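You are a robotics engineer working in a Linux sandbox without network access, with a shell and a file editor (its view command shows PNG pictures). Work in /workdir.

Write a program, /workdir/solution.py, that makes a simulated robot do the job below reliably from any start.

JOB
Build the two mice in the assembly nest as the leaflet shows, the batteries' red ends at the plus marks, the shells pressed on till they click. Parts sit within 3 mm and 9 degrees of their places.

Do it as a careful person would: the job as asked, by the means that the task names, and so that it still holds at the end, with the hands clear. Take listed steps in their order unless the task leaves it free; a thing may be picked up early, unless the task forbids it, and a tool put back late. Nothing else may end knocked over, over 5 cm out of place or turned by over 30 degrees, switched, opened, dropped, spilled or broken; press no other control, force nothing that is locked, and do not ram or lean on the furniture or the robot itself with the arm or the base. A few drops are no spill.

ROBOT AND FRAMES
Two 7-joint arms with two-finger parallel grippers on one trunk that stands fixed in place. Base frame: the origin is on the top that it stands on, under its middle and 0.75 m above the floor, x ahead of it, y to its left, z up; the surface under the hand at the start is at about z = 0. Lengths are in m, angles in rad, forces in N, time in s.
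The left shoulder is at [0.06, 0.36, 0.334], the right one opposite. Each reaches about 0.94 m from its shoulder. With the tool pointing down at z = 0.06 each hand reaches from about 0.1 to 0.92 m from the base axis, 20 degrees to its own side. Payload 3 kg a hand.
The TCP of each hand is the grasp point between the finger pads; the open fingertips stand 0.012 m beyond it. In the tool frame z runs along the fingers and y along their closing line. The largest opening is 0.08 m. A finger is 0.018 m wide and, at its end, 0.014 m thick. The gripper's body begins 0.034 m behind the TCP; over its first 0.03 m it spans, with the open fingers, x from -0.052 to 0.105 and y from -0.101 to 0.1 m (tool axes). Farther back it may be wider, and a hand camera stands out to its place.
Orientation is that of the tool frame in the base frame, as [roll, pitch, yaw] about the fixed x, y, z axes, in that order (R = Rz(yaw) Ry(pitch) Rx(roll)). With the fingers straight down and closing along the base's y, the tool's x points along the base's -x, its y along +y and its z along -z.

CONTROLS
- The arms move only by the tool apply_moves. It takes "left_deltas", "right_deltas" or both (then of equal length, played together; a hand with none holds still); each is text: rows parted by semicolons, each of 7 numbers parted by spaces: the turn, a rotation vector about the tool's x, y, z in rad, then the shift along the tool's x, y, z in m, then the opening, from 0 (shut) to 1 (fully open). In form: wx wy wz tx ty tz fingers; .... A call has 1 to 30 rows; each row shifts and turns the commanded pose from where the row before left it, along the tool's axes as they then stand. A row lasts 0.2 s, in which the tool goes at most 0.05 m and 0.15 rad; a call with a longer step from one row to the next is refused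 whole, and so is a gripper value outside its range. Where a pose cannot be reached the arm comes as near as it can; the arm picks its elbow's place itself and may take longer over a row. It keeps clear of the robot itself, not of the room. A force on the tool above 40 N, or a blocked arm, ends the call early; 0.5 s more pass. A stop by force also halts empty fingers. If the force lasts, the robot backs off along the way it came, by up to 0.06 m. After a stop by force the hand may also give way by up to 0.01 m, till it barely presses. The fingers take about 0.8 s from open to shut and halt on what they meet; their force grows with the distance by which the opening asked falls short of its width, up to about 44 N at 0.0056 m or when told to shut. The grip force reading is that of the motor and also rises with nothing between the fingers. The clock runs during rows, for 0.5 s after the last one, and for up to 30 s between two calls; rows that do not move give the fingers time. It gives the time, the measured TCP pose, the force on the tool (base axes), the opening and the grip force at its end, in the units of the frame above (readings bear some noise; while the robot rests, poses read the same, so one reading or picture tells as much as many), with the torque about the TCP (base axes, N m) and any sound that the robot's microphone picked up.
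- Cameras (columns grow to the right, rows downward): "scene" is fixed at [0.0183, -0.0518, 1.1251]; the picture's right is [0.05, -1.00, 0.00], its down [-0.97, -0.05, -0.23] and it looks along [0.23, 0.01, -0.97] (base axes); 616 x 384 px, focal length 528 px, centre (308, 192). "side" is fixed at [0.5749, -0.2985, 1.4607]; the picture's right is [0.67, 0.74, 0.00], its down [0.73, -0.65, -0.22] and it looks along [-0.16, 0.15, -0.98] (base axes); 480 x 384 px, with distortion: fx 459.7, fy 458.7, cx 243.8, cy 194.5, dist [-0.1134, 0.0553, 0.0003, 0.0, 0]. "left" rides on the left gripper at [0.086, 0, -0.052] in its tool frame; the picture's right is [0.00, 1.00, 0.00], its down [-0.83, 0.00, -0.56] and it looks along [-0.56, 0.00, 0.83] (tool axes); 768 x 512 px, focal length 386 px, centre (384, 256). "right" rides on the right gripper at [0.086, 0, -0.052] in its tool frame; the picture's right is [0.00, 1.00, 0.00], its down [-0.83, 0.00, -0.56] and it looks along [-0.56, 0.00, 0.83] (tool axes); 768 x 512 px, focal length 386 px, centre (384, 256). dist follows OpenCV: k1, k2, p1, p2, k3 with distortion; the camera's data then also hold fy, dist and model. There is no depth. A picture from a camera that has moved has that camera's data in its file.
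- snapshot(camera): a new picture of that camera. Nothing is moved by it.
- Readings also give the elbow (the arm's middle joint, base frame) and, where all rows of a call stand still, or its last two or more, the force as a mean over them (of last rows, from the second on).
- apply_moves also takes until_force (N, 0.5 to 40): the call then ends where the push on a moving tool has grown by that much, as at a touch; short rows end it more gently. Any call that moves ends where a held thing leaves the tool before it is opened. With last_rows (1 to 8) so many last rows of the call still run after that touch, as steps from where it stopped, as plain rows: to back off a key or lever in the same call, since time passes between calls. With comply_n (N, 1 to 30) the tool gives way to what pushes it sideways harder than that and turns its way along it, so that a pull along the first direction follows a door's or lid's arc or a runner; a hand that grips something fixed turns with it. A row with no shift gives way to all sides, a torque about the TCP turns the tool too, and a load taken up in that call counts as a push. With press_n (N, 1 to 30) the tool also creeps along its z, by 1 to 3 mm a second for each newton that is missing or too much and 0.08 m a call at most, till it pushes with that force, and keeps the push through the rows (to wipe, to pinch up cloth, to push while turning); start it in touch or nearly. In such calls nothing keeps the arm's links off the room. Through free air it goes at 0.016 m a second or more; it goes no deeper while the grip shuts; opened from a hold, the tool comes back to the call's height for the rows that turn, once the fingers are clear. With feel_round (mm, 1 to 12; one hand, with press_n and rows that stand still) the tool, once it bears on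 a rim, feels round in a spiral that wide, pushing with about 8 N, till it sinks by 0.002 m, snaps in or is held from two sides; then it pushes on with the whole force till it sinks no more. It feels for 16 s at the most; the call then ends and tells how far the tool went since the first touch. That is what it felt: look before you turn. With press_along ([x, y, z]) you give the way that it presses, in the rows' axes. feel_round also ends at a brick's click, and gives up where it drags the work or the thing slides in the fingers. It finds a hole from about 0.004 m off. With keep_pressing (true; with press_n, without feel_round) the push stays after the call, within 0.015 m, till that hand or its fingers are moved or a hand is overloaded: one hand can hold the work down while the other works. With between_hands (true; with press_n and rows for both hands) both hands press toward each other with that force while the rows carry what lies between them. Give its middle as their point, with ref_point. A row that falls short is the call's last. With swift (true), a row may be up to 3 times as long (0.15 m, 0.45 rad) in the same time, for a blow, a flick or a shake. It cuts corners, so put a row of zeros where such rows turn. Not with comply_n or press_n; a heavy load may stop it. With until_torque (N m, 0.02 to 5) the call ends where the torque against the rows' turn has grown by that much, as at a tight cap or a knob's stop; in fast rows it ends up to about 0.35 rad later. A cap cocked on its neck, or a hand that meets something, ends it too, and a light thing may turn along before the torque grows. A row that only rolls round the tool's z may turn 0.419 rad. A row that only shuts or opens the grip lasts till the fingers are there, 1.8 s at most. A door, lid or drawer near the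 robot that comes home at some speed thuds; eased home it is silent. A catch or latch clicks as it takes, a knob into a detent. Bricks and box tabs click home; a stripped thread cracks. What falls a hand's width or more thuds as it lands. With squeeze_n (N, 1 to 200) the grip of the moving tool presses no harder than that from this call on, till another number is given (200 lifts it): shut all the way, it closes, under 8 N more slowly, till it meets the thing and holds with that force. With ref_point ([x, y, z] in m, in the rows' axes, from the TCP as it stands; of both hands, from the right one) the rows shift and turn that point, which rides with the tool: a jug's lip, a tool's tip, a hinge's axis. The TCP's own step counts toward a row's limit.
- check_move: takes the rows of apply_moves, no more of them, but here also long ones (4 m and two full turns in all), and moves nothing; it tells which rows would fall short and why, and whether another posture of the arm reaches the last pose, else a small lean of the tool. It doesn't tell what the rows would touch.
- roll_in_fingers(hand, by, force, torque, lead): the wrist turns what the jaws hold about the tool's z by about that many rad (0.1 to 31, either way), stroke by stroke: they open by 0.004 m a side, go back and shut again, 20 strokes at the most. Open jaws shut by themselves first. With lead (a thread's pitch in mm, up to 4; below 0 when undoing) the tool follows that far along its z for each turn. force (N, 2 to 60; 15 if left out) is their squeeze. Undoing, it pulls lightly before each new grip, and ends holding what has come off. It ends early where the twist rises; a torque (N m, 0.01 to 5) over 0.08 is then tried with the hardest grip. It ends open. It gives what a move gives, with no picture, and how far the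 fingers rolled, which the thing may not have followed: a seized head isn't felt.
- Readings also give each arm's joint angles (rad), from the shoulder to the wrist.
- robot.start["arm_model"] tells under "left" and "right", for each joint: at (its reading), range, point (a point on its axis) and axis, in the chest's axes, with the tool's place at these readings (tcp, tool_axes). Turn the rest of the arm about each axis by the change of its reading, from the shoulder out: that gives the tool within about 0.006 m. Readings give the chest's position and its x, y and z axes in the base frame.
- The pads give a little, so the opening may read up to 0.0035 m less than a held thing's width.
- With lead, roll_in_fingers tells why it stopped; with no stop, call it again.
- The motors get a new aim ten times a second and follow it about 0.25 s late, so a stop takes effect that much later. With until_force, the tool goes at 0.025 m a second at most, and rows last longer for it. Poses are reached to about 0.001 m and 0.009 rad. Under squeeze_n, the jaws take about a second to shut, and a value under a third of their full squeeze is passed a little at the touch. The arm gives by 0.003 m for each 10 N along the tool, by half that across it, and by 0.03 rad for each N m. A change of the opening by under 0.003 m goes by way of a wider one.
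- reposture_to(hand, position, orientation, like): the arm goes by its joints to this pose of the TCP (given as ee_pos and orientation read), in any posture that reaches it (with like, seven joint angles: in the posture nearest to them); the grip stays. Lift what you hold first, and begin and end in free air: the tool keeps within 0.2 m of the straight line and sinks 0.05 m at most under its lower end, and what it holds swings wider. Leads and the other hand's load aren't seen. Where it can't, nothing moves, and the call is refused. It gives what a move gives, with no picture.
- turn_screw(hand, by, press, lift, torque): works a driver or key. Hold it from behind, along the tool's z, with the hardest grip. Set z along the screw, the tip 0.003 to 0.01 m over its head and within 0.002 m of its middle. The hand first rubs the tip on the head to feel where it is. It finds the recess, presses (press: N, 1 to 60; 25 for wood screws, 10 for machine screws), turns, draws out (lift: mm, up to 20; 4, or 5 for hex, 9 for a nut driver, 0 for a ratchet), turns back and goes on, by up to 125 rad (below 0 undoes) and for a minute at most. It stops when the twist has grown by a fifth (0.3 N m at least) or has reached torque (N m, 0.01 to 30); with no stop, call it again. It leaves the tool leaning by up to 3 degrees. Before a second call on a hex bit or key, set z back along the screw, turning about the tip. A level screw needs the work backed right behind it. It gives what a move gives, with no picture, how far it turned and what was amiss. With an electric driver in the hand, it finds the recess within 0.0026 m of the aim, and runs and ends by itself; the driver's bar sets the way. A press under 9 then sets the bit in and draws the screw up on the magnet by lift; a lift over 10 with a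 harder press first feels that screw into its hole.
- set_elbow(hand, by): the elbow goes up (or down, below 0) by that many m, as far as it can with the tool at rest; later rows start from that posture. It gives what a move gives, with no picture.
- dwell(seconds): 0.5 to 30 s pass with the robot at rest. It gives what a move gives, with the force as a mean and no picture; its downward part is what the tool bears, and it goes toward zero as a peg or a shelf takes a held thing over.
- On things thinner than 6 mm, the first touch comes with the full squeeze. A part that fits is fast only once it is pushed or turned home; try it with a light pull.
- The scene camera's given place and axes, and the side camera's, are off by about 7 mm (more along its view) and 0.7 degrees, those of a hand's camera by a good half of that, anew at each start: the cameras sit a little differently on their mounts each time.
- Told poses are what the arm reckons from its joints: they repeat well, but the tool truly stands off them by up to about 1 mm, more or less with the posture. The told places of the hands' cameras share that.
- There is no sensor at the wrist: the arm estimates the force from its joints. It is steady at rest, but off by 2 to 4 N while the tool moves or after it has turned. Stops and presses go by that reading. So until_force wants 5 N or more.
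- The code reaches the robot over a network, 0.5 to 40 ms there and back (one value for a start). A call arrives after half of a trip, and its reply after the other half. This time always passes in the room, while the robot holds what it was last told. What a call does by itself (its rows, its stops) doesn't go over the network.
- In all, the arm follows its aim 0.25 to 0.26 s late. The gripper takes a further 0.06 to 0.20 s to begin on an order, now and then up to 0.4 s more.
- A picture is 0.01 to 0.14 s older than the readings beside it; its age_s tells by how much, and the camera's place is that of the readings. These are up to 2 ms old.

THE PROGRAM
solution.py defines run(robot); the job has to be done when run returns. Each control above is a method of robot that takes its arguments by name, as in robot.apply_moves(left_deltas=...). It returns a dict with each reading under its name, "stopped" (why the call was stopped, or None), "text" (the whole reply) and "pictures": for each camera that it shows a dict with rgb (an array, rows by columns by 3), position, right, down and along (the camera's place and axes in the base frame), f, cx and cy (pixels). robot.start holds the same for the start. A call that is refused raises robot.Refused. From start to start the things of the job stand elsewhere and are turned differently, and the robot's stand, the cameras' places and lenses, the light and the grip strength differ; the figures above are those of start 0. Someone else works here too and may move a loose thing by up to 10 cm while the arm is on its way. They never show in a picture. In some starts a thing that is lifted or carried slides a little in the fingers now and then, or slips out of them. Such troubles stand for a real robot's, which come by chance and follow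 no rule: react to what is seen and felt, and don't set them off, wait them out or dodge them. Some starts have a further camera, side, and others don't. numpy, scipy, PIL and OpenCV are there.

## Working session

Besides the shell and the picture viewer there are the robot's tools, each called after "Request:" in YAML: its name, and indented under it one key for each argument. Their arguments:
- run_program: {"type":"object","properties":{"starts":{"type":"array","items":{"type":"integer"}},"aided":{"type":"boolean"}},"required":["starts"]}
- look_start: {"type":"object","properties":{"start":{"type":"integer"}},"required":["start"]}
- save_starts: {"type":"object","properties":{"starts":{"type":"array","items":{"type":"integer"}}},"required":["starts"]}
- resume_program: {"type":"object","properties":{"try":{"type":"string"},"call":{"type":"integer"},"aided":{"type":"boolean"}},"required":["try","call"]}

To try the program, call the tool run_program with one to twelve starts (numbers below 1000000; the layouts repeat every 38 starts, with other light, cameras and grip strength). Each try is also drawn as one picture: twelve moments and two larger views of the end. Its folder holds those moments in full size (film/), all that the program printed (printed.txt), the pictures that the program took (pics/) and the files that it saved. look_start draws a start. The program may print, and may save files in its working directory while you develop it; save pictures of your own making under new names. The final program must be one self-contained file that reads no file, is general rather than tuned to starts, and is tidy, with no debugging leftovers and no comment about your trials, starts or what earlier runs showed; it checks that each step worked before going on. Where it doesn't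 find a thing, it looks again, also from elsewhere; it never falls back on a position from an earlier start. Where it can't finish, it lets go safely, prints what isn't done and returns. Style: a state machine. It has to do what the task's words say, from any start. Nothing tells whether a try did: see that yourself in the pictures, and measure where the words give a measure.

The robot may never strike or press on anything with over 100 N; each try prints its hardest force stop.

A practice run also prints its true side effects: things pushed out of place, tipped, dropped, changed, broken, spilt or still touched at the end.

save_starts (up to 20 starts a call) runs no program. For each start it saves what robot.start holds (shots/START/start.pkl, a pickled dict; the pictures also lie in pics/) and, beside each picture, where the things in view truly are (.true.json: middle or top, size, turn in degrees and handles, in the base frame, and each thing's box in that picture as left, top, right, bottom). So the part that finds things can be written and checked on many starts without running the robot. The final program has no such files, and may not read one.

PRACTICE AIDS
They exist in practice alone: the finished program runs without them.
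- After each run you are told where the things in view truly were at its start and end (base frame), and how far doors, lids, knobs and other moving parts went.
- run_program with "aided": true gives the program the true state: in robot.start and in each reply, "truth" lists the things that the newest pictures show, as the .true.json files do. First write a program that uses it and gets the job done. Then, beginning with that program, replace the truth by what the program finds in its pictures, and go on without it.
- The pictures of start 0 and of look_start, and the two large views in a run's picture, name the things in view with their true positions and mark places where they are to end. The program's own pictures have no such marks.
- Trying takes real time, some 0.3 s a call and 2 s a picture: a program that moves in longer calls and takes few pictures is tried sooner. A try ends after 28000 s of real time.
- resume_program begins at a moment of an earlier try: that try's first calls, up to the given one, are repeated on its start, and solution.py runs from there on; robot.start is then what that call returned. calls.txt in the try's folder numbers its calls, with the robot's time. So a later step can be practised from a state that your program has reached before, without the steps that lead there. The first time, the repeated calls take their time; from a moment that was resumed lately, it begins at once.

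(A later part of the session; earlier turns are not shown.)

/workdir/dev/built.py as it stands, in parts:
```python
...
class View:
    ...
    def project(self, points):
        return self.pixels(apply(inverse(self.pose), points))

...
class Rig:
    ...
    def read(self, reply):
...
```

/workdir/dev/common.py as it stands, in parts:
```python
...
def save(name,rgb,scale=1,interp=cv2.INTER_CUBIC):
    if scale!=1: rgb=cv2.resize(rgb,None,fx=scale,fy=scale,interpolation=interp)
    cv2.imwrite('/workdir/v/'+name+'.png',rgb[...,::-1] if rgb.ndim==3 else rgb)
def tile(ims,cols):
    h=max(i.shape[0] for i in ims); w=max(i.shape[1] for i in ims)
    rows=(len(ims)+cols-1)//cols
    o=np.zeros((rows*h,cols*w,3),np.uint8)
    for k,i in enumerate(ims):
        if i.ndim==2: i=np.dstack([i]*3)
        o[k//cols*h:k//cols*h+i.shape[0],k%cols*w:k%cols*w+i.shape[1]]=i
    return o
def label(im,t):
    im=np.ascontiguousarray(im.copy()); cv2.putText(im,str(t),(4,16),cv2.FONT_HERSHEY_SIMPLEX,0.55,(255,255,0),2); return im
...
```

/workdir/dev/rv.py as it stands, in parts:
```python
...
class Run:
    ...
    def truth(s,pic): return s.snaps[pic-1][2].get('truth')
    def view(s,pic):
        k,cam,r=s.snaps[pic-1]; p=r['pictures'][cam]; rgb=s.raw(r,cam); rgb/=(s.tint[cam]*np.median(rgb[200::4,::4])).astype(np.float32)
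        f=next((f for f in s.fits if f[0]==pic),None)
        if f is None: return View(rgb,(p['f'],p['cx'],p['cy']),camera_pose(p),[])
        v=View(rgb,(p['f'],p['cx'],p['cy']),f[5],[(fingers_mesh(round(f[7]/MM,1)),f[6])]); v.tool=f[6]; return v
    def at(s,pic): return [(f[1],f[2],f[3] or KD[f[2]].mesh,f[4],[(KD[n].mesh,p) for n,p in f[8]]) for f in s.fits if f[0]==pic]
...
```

Request:
run_program:
  starts: [380,381,382,383,17,20,21,28]
  aided: true

```text
start 380: the program ran to its end; ended at 815 s after 367 calls; force stops 0; side effects: none; picture: runs/027_start380/film.png
truly, at the start (base frame, m): white mouse base middle [0.372, 0.159, 0.008], turned -90.0 degrees; circuit board middle [0.494, 0.323, 0.009], turned 12.0 degrees; scroll wheel middle [0.185, 0.135, 0.026], turned -83.0 degrees; red-tipped battery middle [0.59, 0.208, 0.005], turned 135.0 degrees; small receiver middle [0.257, 0.092, 0.009], turned 69.0 degrees; blue mouse base middle [0.151, -0.046, 0.008], turned 172.0 degrees; circuit board middle [0.352, -0.063, 0.017], turned 95.0 degrees; scroll wheel middle [0.202, -0.278, 0.026], turned -93.0 degrees; red-tipped battery middle [0.457, -0.506, 0.005], turned -18.0 degrees; small receiver middle [0.235, -0.154, 0.009], turned -171.0 degrees; white button shell middle [0.334, 0.269, 0.015], turned 136.0 degrees; white battery cover middle [0.372, 0.398, 0.015], turned -150.0 degrees; blue button shell middle [0.365, -0.253, 0.015], turned -14.0 degrees; blue battery cover middle [0.214, -0.473, 0.015], turned 1.0 degrees; leaflet middle [0.613, -0.057, 0.133], turned -92.0 degrees; parts holder middle [0.201, -0.278, 0.014], turned -93.0 degrees
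truly, at the end (base frame, m): white mouse base middle [0.365, -0.005, 0.028], turned -90.0 degrees; circuit board middle [0.384, -0.115, 0.039], turned -90.0 degrees; scroll wheel middle [0.185, 0.135, 0.026], turned -83.0 degrees; red-tipped battery middle [0.59, 0.208, 0.005], turned 135.0 degrees; small receiver middle [0.257, 0.092, 0.009], turned 69.0 degrees; blue mouse base middle [0.364, -0.115, 0.028], turned -90.0 degrees; circuit board middle [0.385, -0.006, 0.039], turned -90.0 degrees; scroll wheel middle [0.309, -0.185, 0.008], turned 88.0 degrees; red-tipped battery middle [0.457, -0.506, 0.005], turned -18.0 degrees; small receiver middle [0.235, -0.154, 0.009], turned -171.0 degrees; white button shell middle [0.334, 0.269, 0.015], turned 136.0 degrees; white battery cover middle [0.372, 0.398, 0.015], turned -150.0 degrees; blue button shell middle [0.365, -0.253, 0.015], turned -14.0 degrees; blue battery cover middle [0.214, -0.473, 0.015], turned 1.0 degrees
[86] Setback in INSPECT: the blue base has left the fingers
[129] Setback in ALIGN: TEST drop of the blue base
[141] Setback in GRASP: the blue base doesn't show where it lay
[187] Setback in ALIGN: TEST drop of the circuit board
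[238] Setback in ALIGN: the circuit board has shifted in the fingers
[365] Setback in EXAMINE: what seemed to be a wheel doesn't look like one from close by
[367] Not built in: the white mouse's wheel, the blue mouse's wheel, the white mouse's battery, the blue mouse's bat | real 1307s wait 707s

start 381: the program ran to its end; ended at 1077 s after 462 calls; force stops 0; side effects: none; picture: runs/027_start381/film.png
truly, at the start (base frame, m): white mouse base middle [0.431, 0.248, 0.008], turned -75.0 degrees; circuit board middle [0.25, 0.345, 0.022], turned 163.0 degrees; scroll wheel middle [0.228, 0.265, 0.026], turned -116.0 degrees; red-tipped battery middle [0.507, 0.361, 0.005], turned -24.0 degrees; small receiver middle [0.312, 0.501, 0.009], turned 120.0 degrees; blue mouse base middle [0.224, -0.009, 0.008], turned 68.0 degrees; circuit board middle [0.269, 0.004, 0.021], turned 64.0 degrees; scroll wheel middle [0.408, -0.213, 0.026], turned -92.0 degrees; red-tipped battery middle [0.499, -0.358, 0.005], turned -83.0 degrees; small receiver middle [0.476, 0.143, 0.009], turned 115.0 degrees; white button shell middle [0.407, 0.359, 0.015], turned -82.0 degrees; white battery cover middle [0.37, 0.492, 0.015], turned -102.0 degrees; blue button shell middle [0.559, -0.181, 0.015], turned -60.0 degrees; blue battery cover middle [0.142, -0.207, 0.015], turned 171.0 degrees; leaflet middle [0.619, 0.09, 0.133], turned -90.0 degrees; parts holder middle [0.408, -0.213, 0.014], turned -92.0 degrees
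truly, at the end (base frame, m): white mouse base middle [0.365, 0.145, 0.028], turned -90.0 degrees; circuit board middle [0.384, 0.145, 0.039], turned -90.0 degrees; scroll wheel middle [0.392, 0.145, 0.045], turned -90.0 degrees; red-tipped battery middle [0.507, 0.361, 0.005], turned -24.0 degrees; small receiver middle [0.312, 0.501, 0.009], turned 120.0 degrees; blue mouse base middle [0.366, 0.034, 0.028], turned -89.0 degrees; circuit board middle [0.385, 0.035, 0.039], turned -90.0 degrees; scroll wheel middle [0.424, -0.105, 0.01], turned -90.0 degrees; red-tipped battery middle [0.499, -0.358, 0.005], turned -83.0 degrees; small receiver middle [0.476, 0.143, 0.009], turned 115.0 degrees; white button shell middle [0.407, 0.359, 0.015], turned -82.0 degrees; white battery cover middle [0.37, 0.492, 0.015], turned -102.0 degrees; blue button shell middle [0.559, -0.181, 0.015], turned -60.0 degrees; blue battery cover middle [0.142, -0.207, 0.015], turned 171.0 degrees
[112] Setback in ALIGN: TEST drop of the white base
[237] Setback in ALIGN: TEST drop of the circuit board
[280] Setback in ALIGN: TEST drop of the wheel
[287] Setback in EXAMINE: the wheel isn't where it was
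[293] Setback in EXAMINE: what seemed to be a wheel doesn't look like one from close by
[460] Setback in EXAMINE: what seemed to be a wheel doesn't look like one from close by
[462] Not built in: the blue mouse's wheel, the white mouse's battery, the blue mouse's battery, the white mouse's r | real 1699s wait 961s

start 382: the program ran to its end; ended at 656 s after 295 calls; force stops 0; side effects: none; picture: runs/027_start382/film.png
truly, at the start (base frame, m): white mouse base middle [0.443, 0.104, 0.008], turned -101.0 degrees; circuit board middle [0.283, 0.299, 0.022], turned -153.0 degrees; scroll wheel middle [0.271, 0.216, 0.026], turned -90.0 degrees; red-tipped battery middle [0.486, 0.32, 0.005], turned -136.0 degrees; small receiver middle [0.07, 0.164, 0.009], turned 98.0 degrees; blue mouse base middle [0.213, -0.048, 0.008], turned 3.0 degrees; circuit board middle [0.391, -0.254, 0.009], turned -109.0 degrees; scroll wheel middle [0.183, -0.231, 0.026], turned -90.0 degrees; red-tipped battery middle [0.307, -0.202, 0.005], turned -158.0 degrees; small receiver middle [0.281, -0.292, 0.009], turned -28.0 degrees; white button shell middle [0.502, 0.244, 0.015], turned -167.0 degrees; white battery cover middle [0.362, 0.227, 0.015], turned 75.0 degrees; blue button shell middle [0.435, -0.366, 0.015], turned -86.0 degrees; blue battery cover middle [0.448, -0.455, 0.015], turned 173.0 degrees; leaflet middle [0.619, -0.06, 0.133], turned -90.0 degrees; parts holder middle [0.182, -0.231, 0.014], turned -90.0 degrees
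truly, at the end (base frame, m): white mouse base middle [0.366, -0.005, 0.028], turned -90.0 degrees; circuit board middle [0.385, -0.005, 0.039], turned -90.0 degrees; scroll wheel middle [0.309, 0.175, 0.022], turned -90.0 degrees; red-tipped battery middle [0.486, 0.32, 0.005], turned -136.0 degrees; small receiver middle [0.07, 0.164, 0.009], turned 98.0 degrees; blue mouse base middle [0.365, -0.115, 0.028], turned -90.0 degrees; circuit board middle [0.385, -0.115, 0.039], turned -90.0 degrees; scroll wheel middle [0.183, -0.231, 0.026], turned -90.0 degrees; red-tipped battery middle [0.307, -0.202, 0.005], turned -158.0 degrees; small receiver middle [0.281, -0.292, 0.009], turned -28.0 degrees; white button shell middle [0.587, 0.219, 0.015], turned -161.0 degrees; white battery cover middle [0.362, 0.227, 0.015], turned 75.0 degrees; blue button shell middle [0.435, -0.366, 0.015], turned -86.0 degrees; blue battery cover middle [0.448, -0.455, 0.015], turned 173.0 degrees
[42] Setback in ALIGN: TEST drop of the blue base
[136] Setback in ALIGN: TEST drop of the circuit board
[207] Setback in ALIGN: TEST drop of the wheel
[218] Setback in EXAMINE: what seemed to be a wheel doesn't look like one from close by
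[222] Setback in EXAMINE: the wheel isn't where it was
[293] Setback in EXAMINE: what seemed to be a wheel doesn't look like one from close by
[295] Not built in: the white mouse's wheel, the blue mouse's wheel, the white mouse's battery, the blue mouse's bat | real 1087s wait 559s

start 383: the program ran to its end; ended at 719 s after 318 calls; force stops 0; side effects: none; picture: runs/027_start383/film.png
truly, at the start (base frame, m): white mouse base middle [0.556, 0.427, 0.008], turned -169.0 degrees; circuit board middle [0.16, 0.238, 0.009], turned -160.0 degrees; scroll wheel middle [0.274, 0.3, 0.026], turned -94.0 degrees; red-tipped battery middle [0.424, 0.38, 0.005], turned -14.0 degrees; small receiver middle [0.46, 0.292, 0.009], turned 175.0 degrees; blue mouse base middle [0.225, 0.007, 0.008], turned -4.0 degrees; circuit board middle [0.461, 0.004, 0.013], turned -103.0 degrees; scroll wheel middle [0.164, -0.184, 0.026], turned -67.0 degrees; red-tipped battery middle [0.383, -0.207, 0.005], turned 173.0 degrees; small receiver middle [0.308, -0.185, 0.009], turned -145.0 degrees; white button shell middle [0.2, 0.139, 0.015], turned 30.0 degrees; white battery cover middle [0.404, 0.218, 0.015], turned 100.0 degrees; blue button shell middle [0.454, -0.321, 0.015], turned -94.0 degrees; blue battery cover middle [0.464, -0.421, 0.015], turned 137.0 degrees; leaflet middle [0.619, 0.05, 0.133], turned -89.0 degrees; parts holder middle [0.274, 0.3, 0.014], turned -94.0 degrees
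truly, at the end (base frame, m): white mouse base middle [0.366, 0.095, 0.028], turned -90.0 degrees; circuit board middle [0.385, 0.095, 0.039], turned -90.0 degrees; scroll wheel middle [0.274, 0.3, 0.026], turned -94.0 degrees; red-tipped battery middle [0.424, 0.38, 0.005], turned -14.0 degrees; small receiver middle [0.46, 0.292, 0.009], turned 175.0 degrees; blue mouse base middle [0.365, -0.015, 0.028], turned -90.0 degrees; circuit board middle [0.385, -0.014, 0.039], turned -90.0 degrees; scroll wheel middle [0.223, -0.156, 0.01], turned -74.0 degrees; red-tipped battery middle [0.383, -0.207, 0.005], turned 173.0 degrees; small receiver middle [0.308, -0.185, 0.009], turned -145.0 degrees; white button shell middle [0.2, 0.139, 0.015], turned 30.0 degrees; white battery cover middle [0.58, -0.26, 0.015], turned 0.0 degrees; blue button shell middle [0.454, -0.321, 0.015], turned -94.0 degrees; blue battery cover middle [0.464, -0.421, 0.015], turned 137.0 degrees
[60] Setback in ALIGN: TEST drop of the white base
[132] Setback in ALIGN: TEST drop of the circuit board
[200] Setback in ALIGN: TEST drop of the wheel
[207] Setback in EXAMINE: what seemed to be a wheel doesn't look like one from close by
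[213] Setback in EXAMINE: what seemed to be a wheel doesn't look like one from close by
[316] Setback in EXAMINE: the wheel isn't where it was
[318] Not built in: the white mouse's wheel, the blue mouse's wheel, the white mouse's battery, the blue mouse's bat | real 1195s wait 625s

start 17: the program ran to its end; ended at 960 s after 553 calls; force stops 1, the hardest at 40 N; side effects: none; picture: runs/027_start17/film.png
truly, at the start (base frame, m): white mouse base middle [0.134, 0.177, 0.008], turned -101.0 degrees; circuit board middle [0.499, 0.342, 0.009], turned -16.0 degrees; scroll wheel middle [0.28, 0.185, 0.026], turned -90.0 degrees; red-tipped battery middle [0.372, -0.055, 0.013], turned -100.0 degrees; small receiver middle [0.379, 0.255, 0.009], turned 122.0 degrees; blue mouse base middle [0.394, -0.226, 0.008], turned 74.0 degrees; circuit board middle [0.439, -0.006, 0.017], turned 51.0 degrees; scroll wheel middle [0.236, -0.334, 0.026], turned -71.0 degrees; red-tipped battery middle [0.366, -0.495, 0.005], turned -107.0 degrees; small receiver middle [0.141, -0.107, 0.009], turned 31.0 degrees; white button shell middle [0.138, 0.039, 0.015], turned -163.0 degrees; white battery cover middle [0.401, 0.352, 0.015], turned -109.0 degrees; blue button shell middle [0.631, -0.31, 0.015], turned -167.0 degrees; blue battery cover middle [0.403, -0.371, 0.015], turned 9.0 degrees; leaflet middle [0.605, -0.026, 0.133], turned -89.0 degrees; parts holder middle [0.236, -0.334, 0.014], turned -71.0 degrees
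truly, at the end (base frame, m): white mouse base middle [0.366, -0.005, 0.028], turned -90.0 degrees; circuit board middle [0.386, -0.005, 0.039], turned -90.0 degrees; scroll wheel middle [0.394, -0.005, 0.045], turned -90.0 degrees; red-tipped battery middle [0.351, -0.005, 0.033], turned -90.0 degrees; small receiver middle [0.332, -0.006, 0.037], turned 90.0 degrees; blue mouse base middle [0.364, -0.114, 0.028], turned -89.0 degrees; circuit board middle [0.383, -0.114, 0.039], turned -89.0 degrees; scroll wheel middle [0.391, -0.113, 0.045], turned -91.0 degrees; red-tipped battery middle [0.348, -0.114, 0.033], turned -89.0 degrees; small receiver middle [0.329, -0.114, 0.037], turned 91.0 degrees; white button shell middle [0.394, -0.005, 0.042], turned -89.0 degrees; white battery cover middle [0.34, -0.005, 0.042], turned -90.0 degrees; blue button shell middle [0.391, -0.114, 0.042], turned -90.0 degrees; blue battery cover middle [0.338, -0.115, 0.042], turned -90.0 degrees
[57] Setback in GRASP: the fingers met something 3 mm above the circuit board
[274] Setback in GRASP: the battery doesn't show where it lay
[435] Setback in SHOVE: the right arm was stopped: stopped in row 1 (right hand): the force on the tool passed its l
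[553] Both mice are built. | real 1227s wait 980s

start 20: the program ran to its end; ended at 980 s after 571 calls; force stops 0; side effects: none; picture: runs/027_start20/film.png
truly, at the start (base frame, m): white mouse base middle [0.409, -0.088, 0.008], turned -88.0 degrees; circuit board middle [0.504, 0.14, 0.009], turned 88.0 degrees; scroll wheel middle [0.275, 0.012, 0.026], turned -96.0 degrees; red-tipped battery middle [0.288, 0.159, 0.005], turned 160.0 degrees; small receiver middle [0.109, -0.217, 0.009], turned -149.0 degrees; blue mouse base middle [0.231, -0.173, 0.008], turned 1.0 degrees; circuit board middle [0.2, -0.238, 0.012], turned 29.0 degrees; red-tipped battery middle [0.072, -0.479, 0.005], turned 36.0 degrees; small receiver middle [0.56, -0.6, 0.009], turned 88.0 degrees; white button shell middle [0.402, 0.029, 0.015], turned -99.0 degrees; white battery cover middle [0.111, 0.006, 0.015], turned 121.0 degrees; blue button shell middle [0.436, -0.485, 0.015], turned -116.0 degrees; blue battery cover middle [0.388, -0.754, 0.015], turned 26.0 degrees; leaflet middle [0.595, -0.222, 0.133], turned -91.0 degrees; parts holder middle [0.203, -0.422, 0.014], turned -85.0 degrees; parts holder middle [0.275, 0.012, 0.014], turned -96.0 degrees
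truly, at the end (base frame, m): white mouse base middle [0.363, -0.206, 0.028], turned -91.0 degrees; circuit board middle [0.383, -0.207, 0.039], turned -93.0 degrees; scroll wheel middle [0.391, -0.207, 0.045], turned -91.0 degrees; red-tipped battery middle [0.347, -0.205, 0.033], turned -91.0 degrees; blue mouse base middle [0.366, -0.316, 0.028], turned -89.0 degrees; circuit board middle [0.386, -0.316, 0.039], turned -89.0 degrees; scroll wheel middle [0.394, -0.316, 0.045], turned -88.0 degrees; red-tipped battery middle [0.351, -0.316, 0.033], turned -89.0 degrees; white button shell middle [0.39, -0.206, 0.042], turned -91.0 degrees; white battery cover middle [0.337, -0.205, 0.042], turned -91.0 degrees; blue button shell middle [0.394, -0.315, 0.043], turned -90.0 degrees; blue battery cover middle [0.34, -0.316, 0.042], turned -90.0 degrees
[112] Setback in GRASP: the circuit board doesn't show where it lay
[571] Both mice are built. | real 1248s wait 980s

start 21: the program ran to its end; ended at 829 s after 481 calls; force stops 0; side effects: none; picture: runs/027_start21/film.png
truly, at the start (base frame, m): white mouse base middle [0.222, 0.007, 0.008], turned 180.0 degrees; circuit board middle [0.387, 0.481, 0.009], turned -68.0 degrees; scroll wheel middle [0.207, 0.213, 0.026], turned -105.0 degrees; red-tipped battery middle [0.57, 0.529, 0.005], turned 47.0 degrees; small receiver middle [0.225, 0.392, 0.009], turned 40.0 degrees; blue mouse base middle [0.391, -0.108, 0.008], turned -87.0 degrees; circuit board middle [0.467, -0.007, 0.013], turned -127.0 degrees; scroll wheel middle [0.271, -0.174, 0.026], turned -93.0 degrees; red-tipped battery middle [0.159, -0.298, 0.005], turned 47.0 degrees; small receiver middle [0.266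, -0.293, 0.009], turned 99.0 degrees; white button shell middle [0.365, 0.248, 0.015], turned 162.0 degrees; white battery cover middle [0.358, 0.369, 0.015], turned 168.0 degrees; blue button shell middle [0.5, -0.172, 0.015], turned -68.0 degrees; blue battery cover middle [0.403, -0.338, 0.015], turned 100.0 degrees; leaflet middle [0.619, 0.09, 0.133], turned -90.0 degrees; parts holder middle [0.271, -0.174, 0.014], turned -93.0 degrees
truly, at the end (base frame, m): white mouse base middle [0.365, 0.146, 0.028], turned -90.0 degrees; circuit board middle [0.384, 0.146, 0.039], turned -90.0 degrees; scroll wheel middle [0.392, 0.146, 0.045], turned -90.0 degrees; red-tipped battery middle [0.35, 0.035, 0.033], turned -89.0 degrees; small receiver middle [0.33, 0.146, 0.037], turned 90.0 degrees; blue mouse base middle [0.366, 0.035, 0.028], turned -89.0 degrees; circuit board middle [0.386, 0.036, 0.039], turned -89.0 degrees; scroll wheel middle [0.393, 0.036, 0.045], turned -89.0 degrees; red-tipped battery middle [0.349, 0.146, 0.033], turned -90.0 degrees; small receiver middle [0.331, 0.034, 0.037], turned 91.0 degrees; white button shell middle [0.392, 0.146, 0.042], turned -90.0 degrees; white battery cover middle [0.339, 0.146, 0.042], turned -90.0 degrees; blue button shell middle [0.393, 0.035, 0.042], turned -88.0 degrees; blue battery cover middle [0.34, 0.035, 0.042], turned -89.0 degrees
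[481] Both mice are built. | real 1101s wait 877s

start 28: the program ran to its end; ended at 1051 s after 606 calls; force stops 0; side effects: none; picture: runs/027_start28/film.png
truly, at the start (base frame, m): white mouse base middle [0.189, -0.282, 0.008], turned 51.0 degrees; circuit board middle [0.403, -0.06, 0.009], turned 14.0 degrees; scroll wheel middle [0.172, -0.034, 0.026], turned -118.0 degrees; red-tipped battery middle [0.388, 0.039, 0.005], turned -69.0 degrees; small receiver middle [0.399, 0.087, 0.009], turned 71.0 degrees; blue mouse base middle [0.353, -0.711, 0.008], turned 43.0 degrees; circuit board middle [0.486, -0.304, 0.009], turned 87.0 degrees; scroll wheel middle [0.371, -0.479, 0.026], turned -114.0 degrees; red-tipped battery middle [0.327, -0.252, 0.013], turned -3.0 degrees; white button shell middle [0.475, -0.044, 0.015], turned -10.0 degrees; white battery cover middle [0.259, 0.116, 0.015], turned 16.0 degrees; blue button shell middle [0.545, -0.574, 0.015], turned -23.0 degrees; blue battery cover middle [0.15, -0.48, 0.015], turned 93.0 degrees; parts holder middle [0.371, -0.479, 0.014], turned -114.0 degrees; leaflet middle [0.619, -0.26, 0.133], turned -90.0 degrees; parts holder middle [0.172, -0.033, 0.014], turned -118.0 degrees
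truly, at the end (base frame, m): white mouse base middle [0.365, -0.205, 0.028], turned -90.0 degrees; circuit board middle [0.386, -0.316, 0.039], turned -89.0 degrees; scroll wheel middle [0.392, -0.205, 0.045], turned -88.0 degrees; red-tipped battery middle [0.35, -0.316, 0.033], turned -89.0 degrees; blue mouse base middle [0.366, -0.315, 0.028], turned -89.0 degrees; circuit board middle [0.384, -0.205, 0.039], turned -89.0 degrees; scroll wheel middle [0.394, -0.315, 0.045], turned -89.0 degrees; red-tipped battery middle [0.349, -0.205, 0.033], turned -89.0 degrees; white button shell middle [0.392, -0.205, 0.042], turned -90.0 degrees; white battery cover middle [0.338, -0.206, 0.042], turned -90.0 degrees; blue button shell middle [0.393, -0.315, 0.043], turned -89.0 degrees; blue battery cover middle [0.34, -0.316, 0.042], turned -90.0 degrees
[95] Setback in ALIGN: the blue base has shifted in the fingers
[125] Setback in ALIGN: the left arm was stopped: stopped (left hand): the held thing left the tool; the commanded p
[392] Setback in GRASP: the right arm was stopped: stopped in row 6 (right hand): the held thing left the tool; the 
[479] Setback in ALIGN: the white button shell has shifted in the fingers
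[606] Both mice are built. | real 1354s wait 1086s
```

```bash
cd /workdir/dev; cat rv.py | head -50; grep -n -A22 "LET FALL wheel" ../runs/027_start383/trace.txt | cut -c1-200
```

```text
"""offline access to a recorded run: R=Run(dir|'19' |'19,0'); R.view(pic), R.fits, R.truth(pic); CLI: rv.py run pic[:kind] ... -> v/rv.png"""
from off import *
import glob
def rundir(r):
    if os.path.isdir(str(r)): return r
    a=str(r).split(','); return sorted(glob.glob('/workdir/runs/%03d_start%s'%(int(a[0]),a[1] if a[1:] else '*')))[0]
class Run:
    def __init__(s,r):
        s.dir=rundir(r); s.start,s.calls=pickle.load(open(s.dir+'/rec.pkl','rb')); s.fits=pickle.load(open(s.dir+'/fits.pkl','rb'))
        s.snaps=[(k,c[1]['camera'],c[2]) for k,c in enumerate(s.calls) if c[0]=='snapshot']; s.tint={}
        for k,cam,r in s.snaps:
            if cam not in s.tint: s.tint[cam]=unit(np.median(s.raw(r,cam)[200:].reshape(-1,3),axis=0))*3**.5
    def raw(s,r,cam): return cv2.imdecode(r['pictures'][cam]['rgb'],1).astype(np.float32)
    def truth(s,pic): return s.snaps[pic-1][2].get('truth')
    def view(s,pic):
        k,cam,r=s.snaps[pic-1]; p=r['pictures'][cam]; rgb=s.raw(r,cam); rgb/=(s.tint[cam]*np.median(rgb[200::4,::4])).astype(np.float32)
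        f=next((f for f in s.fits if f[0]==pic),None)
        if f is None: return View(rgb,(p['f'],p['cx'],p['cy']),camera_pose(p),[])
        v=View(rgb,(p['f'],p['cx'],p['cy']),f[5],[(fingers_mesh(round(f[7]/MM,1)),f[6])]); v.tool=f[6]; return v
    def at(s,pic): return [(f[1],f[2],f[3] or KD[f[2]].mesh,f[4],[(KD[n].mesh,p) for n,p in f[8]]) for f in s.fits if f[0]==pic]
if __name__=='__main__':
    R=Run(sys.argv[1]); ims=[]
    for a in sys.argv[2:]:
        pic,*key=a.split(':'); pic=int(pic); v=R.view(pic)
        if key==['raw']: ims.append(label(cv2.resize((255*np.clip(v.rgb[::-1,::-1]/2.3,0,1)**.7).astype(np.uint8),(630,420),interpolation=cv2.INTER_AREA),a)); continue
        for tag,name,m,p,o in R.at(pic):
            if not key or key[0] in name: ims.append(label(draw(v,[(m,p,o)]),'%d %s %s'%(pic,tag,name)))
    save('rv',tile(ims,min(len(ims),3 if len(ims)!=4 else 2)))
145:   LET FALL wheel [ 230.9 -153.7   99. ] 0.0
146->> Setback in ALIGN: TEST drop of the wheel
147-RECOVER call 200 t 454 wheel
148-CHOOSE call 200 t 454 
149-SEARCH call 201 t 455 
150-   found holder 1.24; wheel 0.70; receiver 1.69 pic 43
151-CHOOSE call 205 t 473 
152-EXAMINE call 205 t 474 wheel
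153-   found wheel 0.62; receiver 1.59 pic 44
154->> Setback in EXAMINE: what seemed to be a wheel doesn't look like one from close by
155-RECOVER call 207 t 490 wheel
156-CHOOSE call 207 t 490 
157-SEARCH call 207 t 490 
158-   found receiver 1.64 pic 45
159-CHOOSE call 209 t 500 
160-SEARCH call 209 t 500 
161-   found holder 1.39; wheel 0.66; battery 1.58; receiver 1.66 pic 46
162-CHOOSE call 211 t 512 
163-EXAMINE call 211 t 513 wheel
164-   refit blue base [-0.5 -1.   0.7 -0.4  0.3  0.1] 0.70 pic 47 truth-est [ 0.3  1.1 -6.8] tilt 0/0
165-   found wheel 0.62 pic 47
166->> Setback in EXAMINE: what seemed to be a wheel doesn't look like one from close by
167-RECOVER call 213 t 525 wheel
```

```bash
cd /workdir/dev; cat > /tmp/t.py <<'EOF'
import sys; sys.path.insert(0,'/workdir/dev')
from rv import *
import re
ims=[]
for r in (380,381,382,383):
    R=Run('27,%d'%r); L=open(R.dir+'/trace.txt').read().split('LET FALL wheel')[1]
    pics=[int(x) for x in re.findall(r'found.* pic (\d+)',L)][:2]
    for pic in pics:
        v=R.view(pic); T=[t for t in R.truth(pic) if t['name']=='scroll wheel' and t['centre'][2]<.0245]
        if not T: continue
        t=T[0]; print(r,pic,t['centre'],t['tilt'],t.get('turn'),t['size'],[ (f[3][:3,3]*1e3).round() for f in R.at(pic) if f[1]=='wheel'])
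        c,rw=v.project(np.array([t['centre']]))[0].astype(int)
        im=cv2.copyMakeBorder((255*np.clip(v.rgb/2.3,0,1)**.7).astype(np.uint8),60,60,60,60,0)[rw:rw+120,c:c+120]
        ims.append(label(cv2.resize(im,(300,300),interpolation=cv2.INTER_CUBIC),'%d %d'%(r,pic)))
save('rv',tile(ims,4))
EOF
OMP_NUM_THREADS=1 python /tmp/t.py
```

```text
380 55 [0.309, -0.185, 0.008] 124 None [0.017, 0.021, 0.021] [array([ 429., -130.,   21.])]
380 56 [0.309, -0.185, 0.008] 124 None [0.017, 0.021, 0.021] [array([ 304., -123.,   20.])]
381 55 [0.424, -0.105, 0.01] 27 None [0.017, 0.021, 0.021] [array([434., -21.,  20.])]
381 56 [0.424, -0.105, 0.01] 27 None [0.017, 0.021, 0.021] []
382 43 [0.309, 0.175, 0.022] 9 None [0.017, 0.021, 0.021] [array([289.,  50.,  16.])]
382 44 [0.309, 0.175, 0.022] 9 None [0.017, 0.021, 0.021] [array([296., -66.,  21.])]
383 43 [0.223, -0.156, 0.01] 45 None [0.017, 0.021, 0.021] [array([289., -69.,  21.])]
383 44 [0.223, -0.156, 0.01] 45 None [0.017, 0.021, 0.021] [array([385., -55.,  16.])]
```

View /workdir/v/rv.png

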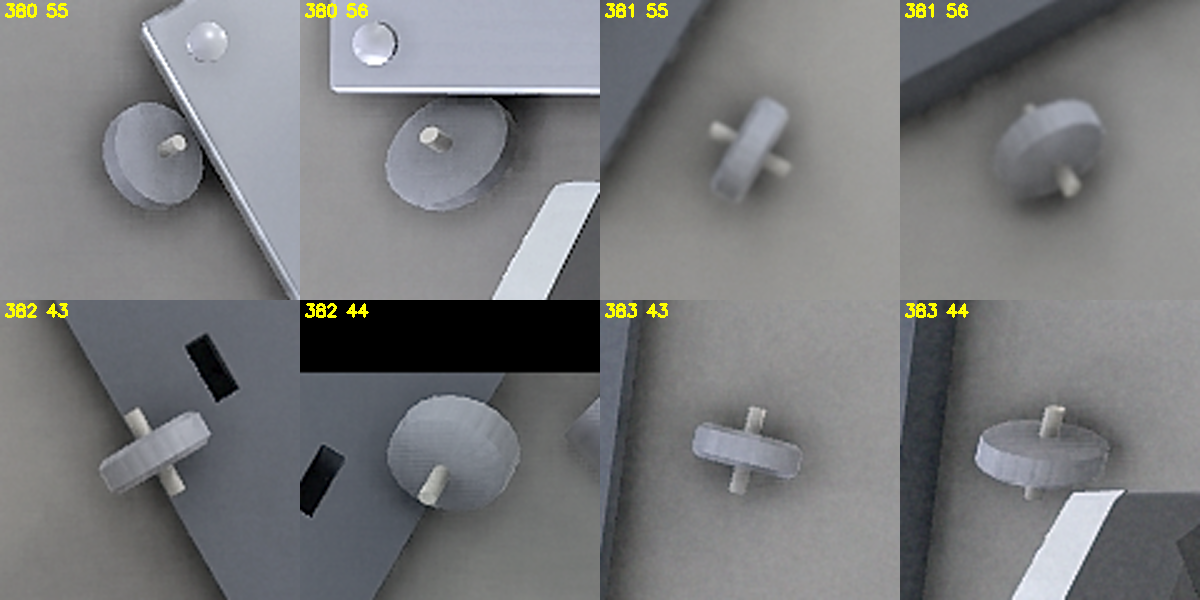

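```bash
cd /workdir/dev; cat src/c_vision.py; grep -n -B1 -A12 "^PAINT" src/a_geometry.py src/b_models.py | cut -c1-220
```

```text
# ---------------------------------------------------------------- pictures and model fitting

TONES = np.array([(0.3, 0.59, 0.11), (-0.36, -0.7, 1.06), (0.9, -0.76, -0.14)], np.float32)  # brightness, two hues
SHADOW = 0.78   # the table's brightness close to a thing
GLOSS = 0.8     # how much of its hue a surface loses when seen at a grazing angle
UNSURE = 0.3    # a step in tone smaller than this may show either way round
HALO = 0.4      # by so many pixels blur and shadows may swell or shrink an outline
FAINT = 0.16    # the least step in tone that makes an edge


def tone(rgb):
    """Brightness and hue, each in units of its usual scatter."""
    tones = rgb @ TONES.T
    light, hue = tones[..., :1], tones[..., 1:]
    hue = hue / (np.hypot(hue[..., :1], hue[..., 1:]) + 0.5 * (light + 0.2))
    return np.concatenate([np.log(light + 0.1) / 0.3, hue / 0.17], axis=-1)


class View:
    """A white-balanced picture, the pose of its camera, and the fingers that stand in it."""

    def __init__(self, rgb, lens, pose, fingers):
        self.rgb, self.pose, self.fingers = rgb, pose, fingers
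        self.focal, self.middle = lens[0], np.array(lens[1:]) - 0.5
        self._evidence = {}

    def evidence(self, paint):
        """For each pixel, the chance that it shows this paint rather than a clearly different one."""
        if paint not in self._evidence:
            tones = tone(PAINT_COLOURS)
            rivals = [0] + [k for k in map(PAINT_NAMES.index, ("black", "white", "blue")) if np.linalg.norm(tones[k] - tones[paint]) > 1.3]
            self._evidence[paint] = self._nearness(paint) / (sum(map(self._nearness, [paint] + rivals)) + 0.03)
        return self._evidence[paint]

    def _tones(self):
        return cv2.split(tone(self.rgb))

    def _nearness(self, paint):
        spread = 1 + sum((plane - float(value)) ** 2 for plane, value in zip(self._tones, tone(PAINT_COLOURS[paint]))) / 4
        return 1 / (spread * spread * spread)

    def covered(self, scene):
        """The pixels that these meshes cover, and the picture's border."""
        mask = np.pad(np.zeros(np.array(self.rgb.shape[:2]) - 2, np.uint8), 1, constant_values=1)
        for mesh, pose in scene:
            for points in mesh.solids:
                local = apply(inverse(self.pose) @ pose, points)
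                if local[:, 2].max() > 0.02:
                    local[:, 2] = np.maximum(local[:, 2], 0.02)
                    cv2.fillConvexPoly(mask, cv2.convexHull(self.pixels(local).round().astype(np.int32)), 1)
        return cv2.dilate(mask, np.ones((3, 3))) > 0

    def pixels(self, local):
        return self.middle + self.focal * local[..., :2] / np.maximum(local[..., 2:], 1e-3)

    def project(self, points):
        return self.pixels(apply(inverse(self.pose), points))

    def inside(self, pixels, border=3):
        limit = np.array(self.rgb.shape[1::-1]) - 1 - border
        return ((pixels > border) & (pixels < limit)).all(-1)

    def rays(self, pixels):
        return np.c_[(pixels - self.middle) / self.focal, np.ones(len(pixels))]

    def on_level(self, pixels, z):
        """Where the rays through these pixels meet the level z."""
        rays = self.rays(pixels) @ self.pose[:3, :3].T
        return self.pose[:3, 3] + rays * (z - self.pose[2, 3]) / np.minimum(rays[:, 2:], -1e-3)

    def cast(self, pixels, scene):
        """Depth, shaded colour, paint and scene index of what each pixel should show (index -1: the table)."""
        count = len(pixels)
        depth, owner = np.full(count, np.inf), np.full(count, -1)
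        colour, paint = np.full((count, 3), SHADOW), np.zeros(count, int)
        u, v = pixels.astype(np.float32).T
        rays = self.rays(pixels)
        for index, (mesh, pose) in enumerate(scene):
            relative = inverse(self.pose) @ pose
            local = apply(relative, mesh.points)
            normals = mesh.normals @ relative[:3, :3].T
            offset = (normals * local[mesh.faces[:, 0]]).sum(1)
            corners = self.pixels(local)[mesh.faces]
            low, high = corners.min(1).astype(np.float32), corners.max(1).astype(np.float32)
            faces = np.flatnonzero((offset < 0) & (local[mesh.faces, 2].min(1) > 0.01)
                                   & (high > pixels.min(0, initial=1e9)).all(1) & (low < pixels.max(0, initial=-1e9)).all(1))
            if not len(faces):
                continue
            low, high = low[faces], high[faces]
            near = np.flatnonzero(((pixels > low.min(0)) & (pixels < high.max(0))).all(1))
            nu, nv = u[near, None], v[near, None]
            ray, face = np.nonzero((nu >= low[:, 0]) & (nu <= high[:, 0]) & (nv >= low[:, 1]) & (nv <= high[:, 1]))
            ray, face = near[ray], faces[face]
            spokes = corners[face] - pixels[ray, None]
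            ahead = np.roll(spokes, -1, axis=1)
            hit = (spokes[..., 0] * ahead[..., 1] <= spokes[..., 1] * ahead[..., 0]).all(1)
            ray, face = ray[hit], face[hit]
            z = offset[face] / np.minimum((normals[face] * rays[ray]).sum(1), -1e-9)
            order = np.argsort(-z)
            order = order[z[order] < depth[ray[order]]]
            ray, face = ray[order], face[order]
            depth[ray], owner[ray], paint[ray] = z[order], index, mesh.paint[face]
            shaded = PAINT_COLOURS[mesh.paint[face]] * (0.66 + 0.34 * mesh.normals[face] @ pose[2, :3])[:, None]
            sheen = GLOSS * (1 + dot(normals[face], unit(rays[ray])))[:, None] ** 3     # at a grazing angle it mirrors the table
            colour[ray] = shaded + sheen * (shaded.mean(1, keepdims=True) - shaded)
        return depth, colour, paint, owner


def sample(image, pixels):
    """Bilinear samples at an array of pixels of any shape."""
    flat = pixels.reshape(-1, 2).astype(np.float32)
    grid = np.pad(flat, ((0, 512 - len(flat) % 512), (0, 0))).reshape(-1, 512, 2)
    values = cv2.remap(image, grid, None, cv2.INTER_LINEAR, borderMode=cv2.BORDER_REPLICATE)
    return values.reshape(-1, *image.shape[2:])[:len(flat)].reshape(pixels.shape[:-1] + image.shape[2:])


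def contrast(a, b):
    """The step in brightness and hue from colour a to colour b, in proportion to their brightness."""
    return (b - a) @ TONES.T / ((a + b) @ TONES[:1].T / 2 + 0.2)


class Edges:
    """Points on a mesh's visible edges, and how well the picture shows each edge at offsets across it."""

    def __init__(self, view, mesh, pose, others, reach):
        relative = inverse(view.pose) @ pose
        local = apply(relative, mesh.points)
        facing = dot(mesh.normals @ relative[:3, :3].T, local[mesh.faces[:, 0]]) < 0
        one, other = facing[mesh.flanks]
        edges = mesh.edges[((one != other) | (mesh.crease & one)) & (local[mesh.edges, 2].min(1) > 0.01)]
        span = np.diff(view.pixels(local)[edges], axis=1)[:, 0]
        length = np.linalg.norm(span, axis=1)
        ends = np.cumsum(length)
        spacing = max(1.5, length.sum() / 900)
        along = np.arange(spacing / 2, length.sum(), spacing)
        which = np.searchsorted(ends, along)
        share = 1 - (ends[which] - along) / length[which]
        spots = (local[edges[which]] * np.c_[1 - share, share][..., None]).sum(1)
        inside = view.inside(view.pixels(spots))
        spots, across = spots[inside], unit(span[which[inside]][:, ::-1] * (1, -1))
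        keep, step, doubt, outward = self._expect(view, spots, across, [(mesh, pose)] + others)
        spots, across, step, self.outward = spots[keep], across[keep], step[keep], outward[keep]
        self.pixels, self.points = view.pixels(spots), apply(view.pose, spots)
        self.worth = np.minimum(np.linalg.norm(step, axis=1), 0.5) * spacing
        flat = across * view.focal / spots[:, 2:]
        self.slopes = np.c_[flat, -dot(flat, spots[:, :2]) / spots[:, 2]] @ view.pose[:3, :3].T  # pixels across per metre
        self.offsets, self.strength = self._scan(view, across, step, doubt[keep], reach)

    @staticmethod
    def _expect(view, spots, across, scene):
        """Which spots are in sight, the step in tone across each, and how much a reversed step should count, and the way out of the mesh."""
        probes = view.pixels(spots) + np.array([0, -0.9, 0.9])[:, None, None] * across
        depth, colour, paint, owner = (values.reshape(3, len(spots), *values.shape[1:])
                                       for values in view.cast(probes.reshape(-1, 2), scene))
        step, doubt = contrast(colour[1], colour[2]), np.where(paint[1] == paint[2], 0.6, 0.15)
        doubt[np.linalg.norm(step, axis=1) < UNSURE] = 0.8
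        faint = np.linalg.norm(step, axis=1) < FAINT
        step[faint], doubt[faint] = (FAINT, 0, 0), 1
        outline = (owner[1] != owner[2]) | (np.abs(np.minimum(depth[1], 9) - np.minimum(depth[2], 9)) > 3 * MM)
        own = (owner[1:] == 0) & (paint[1:] > 0)
        return (depth[0] > spots[:, 2] - 0.4 * MM) & own.any(0) & (outline | ~faint), step, doubt, 1.0 * own[0] - own[1]

    def _scan(self, view, across, step, doubt, reach):
        """Cameras blur hue more than brightness, so steps in hue are taken over a longer stretch."""
        offsets = np.arange(-reach - 3, reach + 3.1, 0.5)
        lines = self.pixels[:, None] + offsets[:, None] * across[:, None]
        sideways = 0.7 * across[:, None, ::-1] * (1, -1)
        profile = (sample(view.rgb, lines + sideways) + sample(view.rgb, lines - sideways)) / 2 @ TONES.T
        at = {k: profile[:, 5 + k:len(offsets) - 5 + k] for k in range(-5, 6)}
        seen = (at[5] + at[3] - at[-3] - at[-5]) * 0.55
        seen[..., 0] = (at[2] + at[1] - at[-1] - at[-2])[..., 0] * 0.6
        score = dot(seen, unit(step)[:, None])
        trust = np.where(score > 0, 1, doubt[:, None]) * np.abs(score / (np.linalg.norm(seen, axis=-1) + 1e-6)) ** 3
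        before, here, after = np.abs([score[:, :-2], score[:, 1:-1], score[:, 2:]])
        peak = (here > before) & (here >= after)
        size = here / (at[0][:, 1:-1, 0] + 0.2) / (0.45 * np.linalg.norm(step, axis=1)[:, None])
        return (offsets[6:-6] + peak * 0.25 * (before - after) / np.minimum(before + after - 2 * here, -1e-9),
                peak * trust[:, 1:-1] * np.minimum(size, 1) ** 2)


def nearest_edges(offsets, strength, moved_by, width):
    """For edge points moved by so many pixels: the way to the best edge in the picture, and its weight."""
    errors = offsets - moved_by[:, None]
    weights = strength / (1 + (errors / width) ** 2) ** 2
    best = np.arange(len(errors)), weights.argmax(1)
    return errors[best], weights[best]


def best_step(rows, strength, worth, stiffness, drift, reach):
    """The step that lays most edge points on edges, out of many random ones; rows turn a step into pixels."""
    width = max(reach / 5, 0.8)
    shifts = np.arange(-int(4 * width), int(4 * width) + 1)
    soft = ndimage.grey_dilation(np.log(strength + 1e-6), structure=-np.log(1 + (shifts[None] / 2 / width) ** 2), mode="nearest")
    soft = np.pad(np.exp(soft) * worth[:, None] * width / 8, ((0, 0), (1, 1))).astype(np.float32)
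    scatter = np.linalg.cholesky(np.linalg.inv(np.diag(stiffness) + rows.T @ rows / len(rows) / (reach / 2.5) ** 2)).T
    random, best = np.random.default_rng(0), np.zeros((1, 7))
    for scale in (1, 0.5, 0.3, 0.15):
        steps = np.vstack([best, random.choice(best, 40 * reach) + scale * random.normal(size=(40 * reach, 7)) @ scatter])
        cells = np.clip((steps @ rows.T + reach) * 2 + 1.5, 0, soft.shape[1] - 1).astype(int)
        gain = soft[np.arange(len(rows)), cells].sum(1) - (steps + drift) ** 2 @ stiffness / 2
        best = steps[np.argsort(-gain)[:10]]
    return best[0]


def fit(mesh, pose, views, others, slack, reaches=(8, 3, 2), axes=np.eye(3), home=None):
    """Move a mesh until its edges lie on those in the views; gives its pose and the share of its edges that show.

    slack holds the expected errors of home (the given pose by default): three shifts in mm and three turns
    in degrees about the mesh's middle, along the axes. Each round looks so many pixels to either side.
    """
    home = pose if home is None else home
    stiffness = 1 / np.r_[np.array(slack) * np.repeat([MM, DEG], 3), HALO] ** 2
    for reach in reaches:
        found = [Edges(view, mesh, pose, others + view.fingers, reach) for view in views]
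        points, slopes, outward, worth, offsets, strength = (np.concatenate([getattr(edges, name) for edges in found]) for name in (
            "points", "slopes", "outward", "worth", "offsets", "strength"))
        if len(points) < 10:
            return pose, 0.0
        centre = apply(pose, mesh.centre)
        rows = np.c_[slopes @ axes, np.cross(points - centre, slopes) @ axes, outward]
        drift = np.r_[(centre - apply(home, mesh.centre)) @ axes, step_of(pose @ inverse(home))[3:] @ axes, 0]
        step = best_step(rows, strength, worth, stiffness, drift, reach) if reach > 2 else np.zeros(7)
        for width in np.array([2, 1.4, 1, 1]) * max(reach / 5, 0.8):
            errors, weights = nearest_edges(offsets, strength, rows @ step, width)
            weights *= worth / 4 / width
            normal = np.diag(stiffness) + rows.T @ (rows * weights[:, None])
            step = step + np.linalg.solve(normal, rows.T @ (weights * errors) - stiffness * (drift + step))
        pose = about(centre, pose_of((step[:6].reshape(2, 3) @ axes.T).ravel())) @ pose
    return pose, nearest_edges(offsets, strength, rows @ step, 2.0)[1] @ worth / worth.sum()
src/a_geometry.py-83-
src/a_geometry.py:84:PAINTS = {  # colours in proportion to the table's
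src/a_geometry.py-85-    "table": (1.0, 1.0, 1.0), "white": (1.55, 1.56, 1.72), "blue": (0.58, 0.92, 1.62),
src/a_geometry.py-86-    "green": (0.32, 0.66, 0.45), "red": (1.6, 0.5, 0.44), "lens": (0.68, 0.3, 0.3),
src/a_geometry.py-87-    "black": (0.42, 0.44, 0.49), "hole": (0.3, 0.31, 0.35), "cream": (1.6, 1.6, 1.55),
src/a_geometry.py-88-    "gold": (1.2, 1.05, 0.72), "steel": (1.35, 1.35, 1.38), "plate": (1.2, 1.25, 1.34),
src/a_geometry.py-89-    "slate": (0.58, 0.62, 0.72), "tyre": (1.15, 1.17, 1.27), "cell": (0.41, 0.68, 1.44),
src/a_geometry.py-90-    "rubber": (0.7, 0.72, 0.78), "finger": (2.2, 2.3, 2.5), "paper": (1.6, 1.63, 1.7),
src/a_geometry.py-91-}
src/a_geometry.py:92:PAINT_NAMES = list(PAINTS)
src/a_geometry.py:93:PAINT_COLOURS = np.array(list(PAINTS.values()))
src/a_geometry.py-94-
src/a_geometry.py-95-
src/a_geometry.py-96-def loft(rings, paint, capped=True):
src/a_geometry.py-97-    """A skin over rings of equal length, which run anticlockwise about the way the skin grows.
src/a_geometry.py-98-
src/a_geometry.py-99-    A list of paints names one for each band; the caps take the outer two.
src/a_geometry.py-100-    """
src/a_geometry.py-101-    rings = np.array(rings, float)
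src/a_geometry.py-102-    count, size = rings.shape[:2]
src/a_geometry.py-103-    paints = [paint] * (count - 1) if isinstance(paint, str) else paint
src/a_geometry.py-104-    faces, colours = [], []
src/a_geometry.py-105-    for band in range(count - 1):
```

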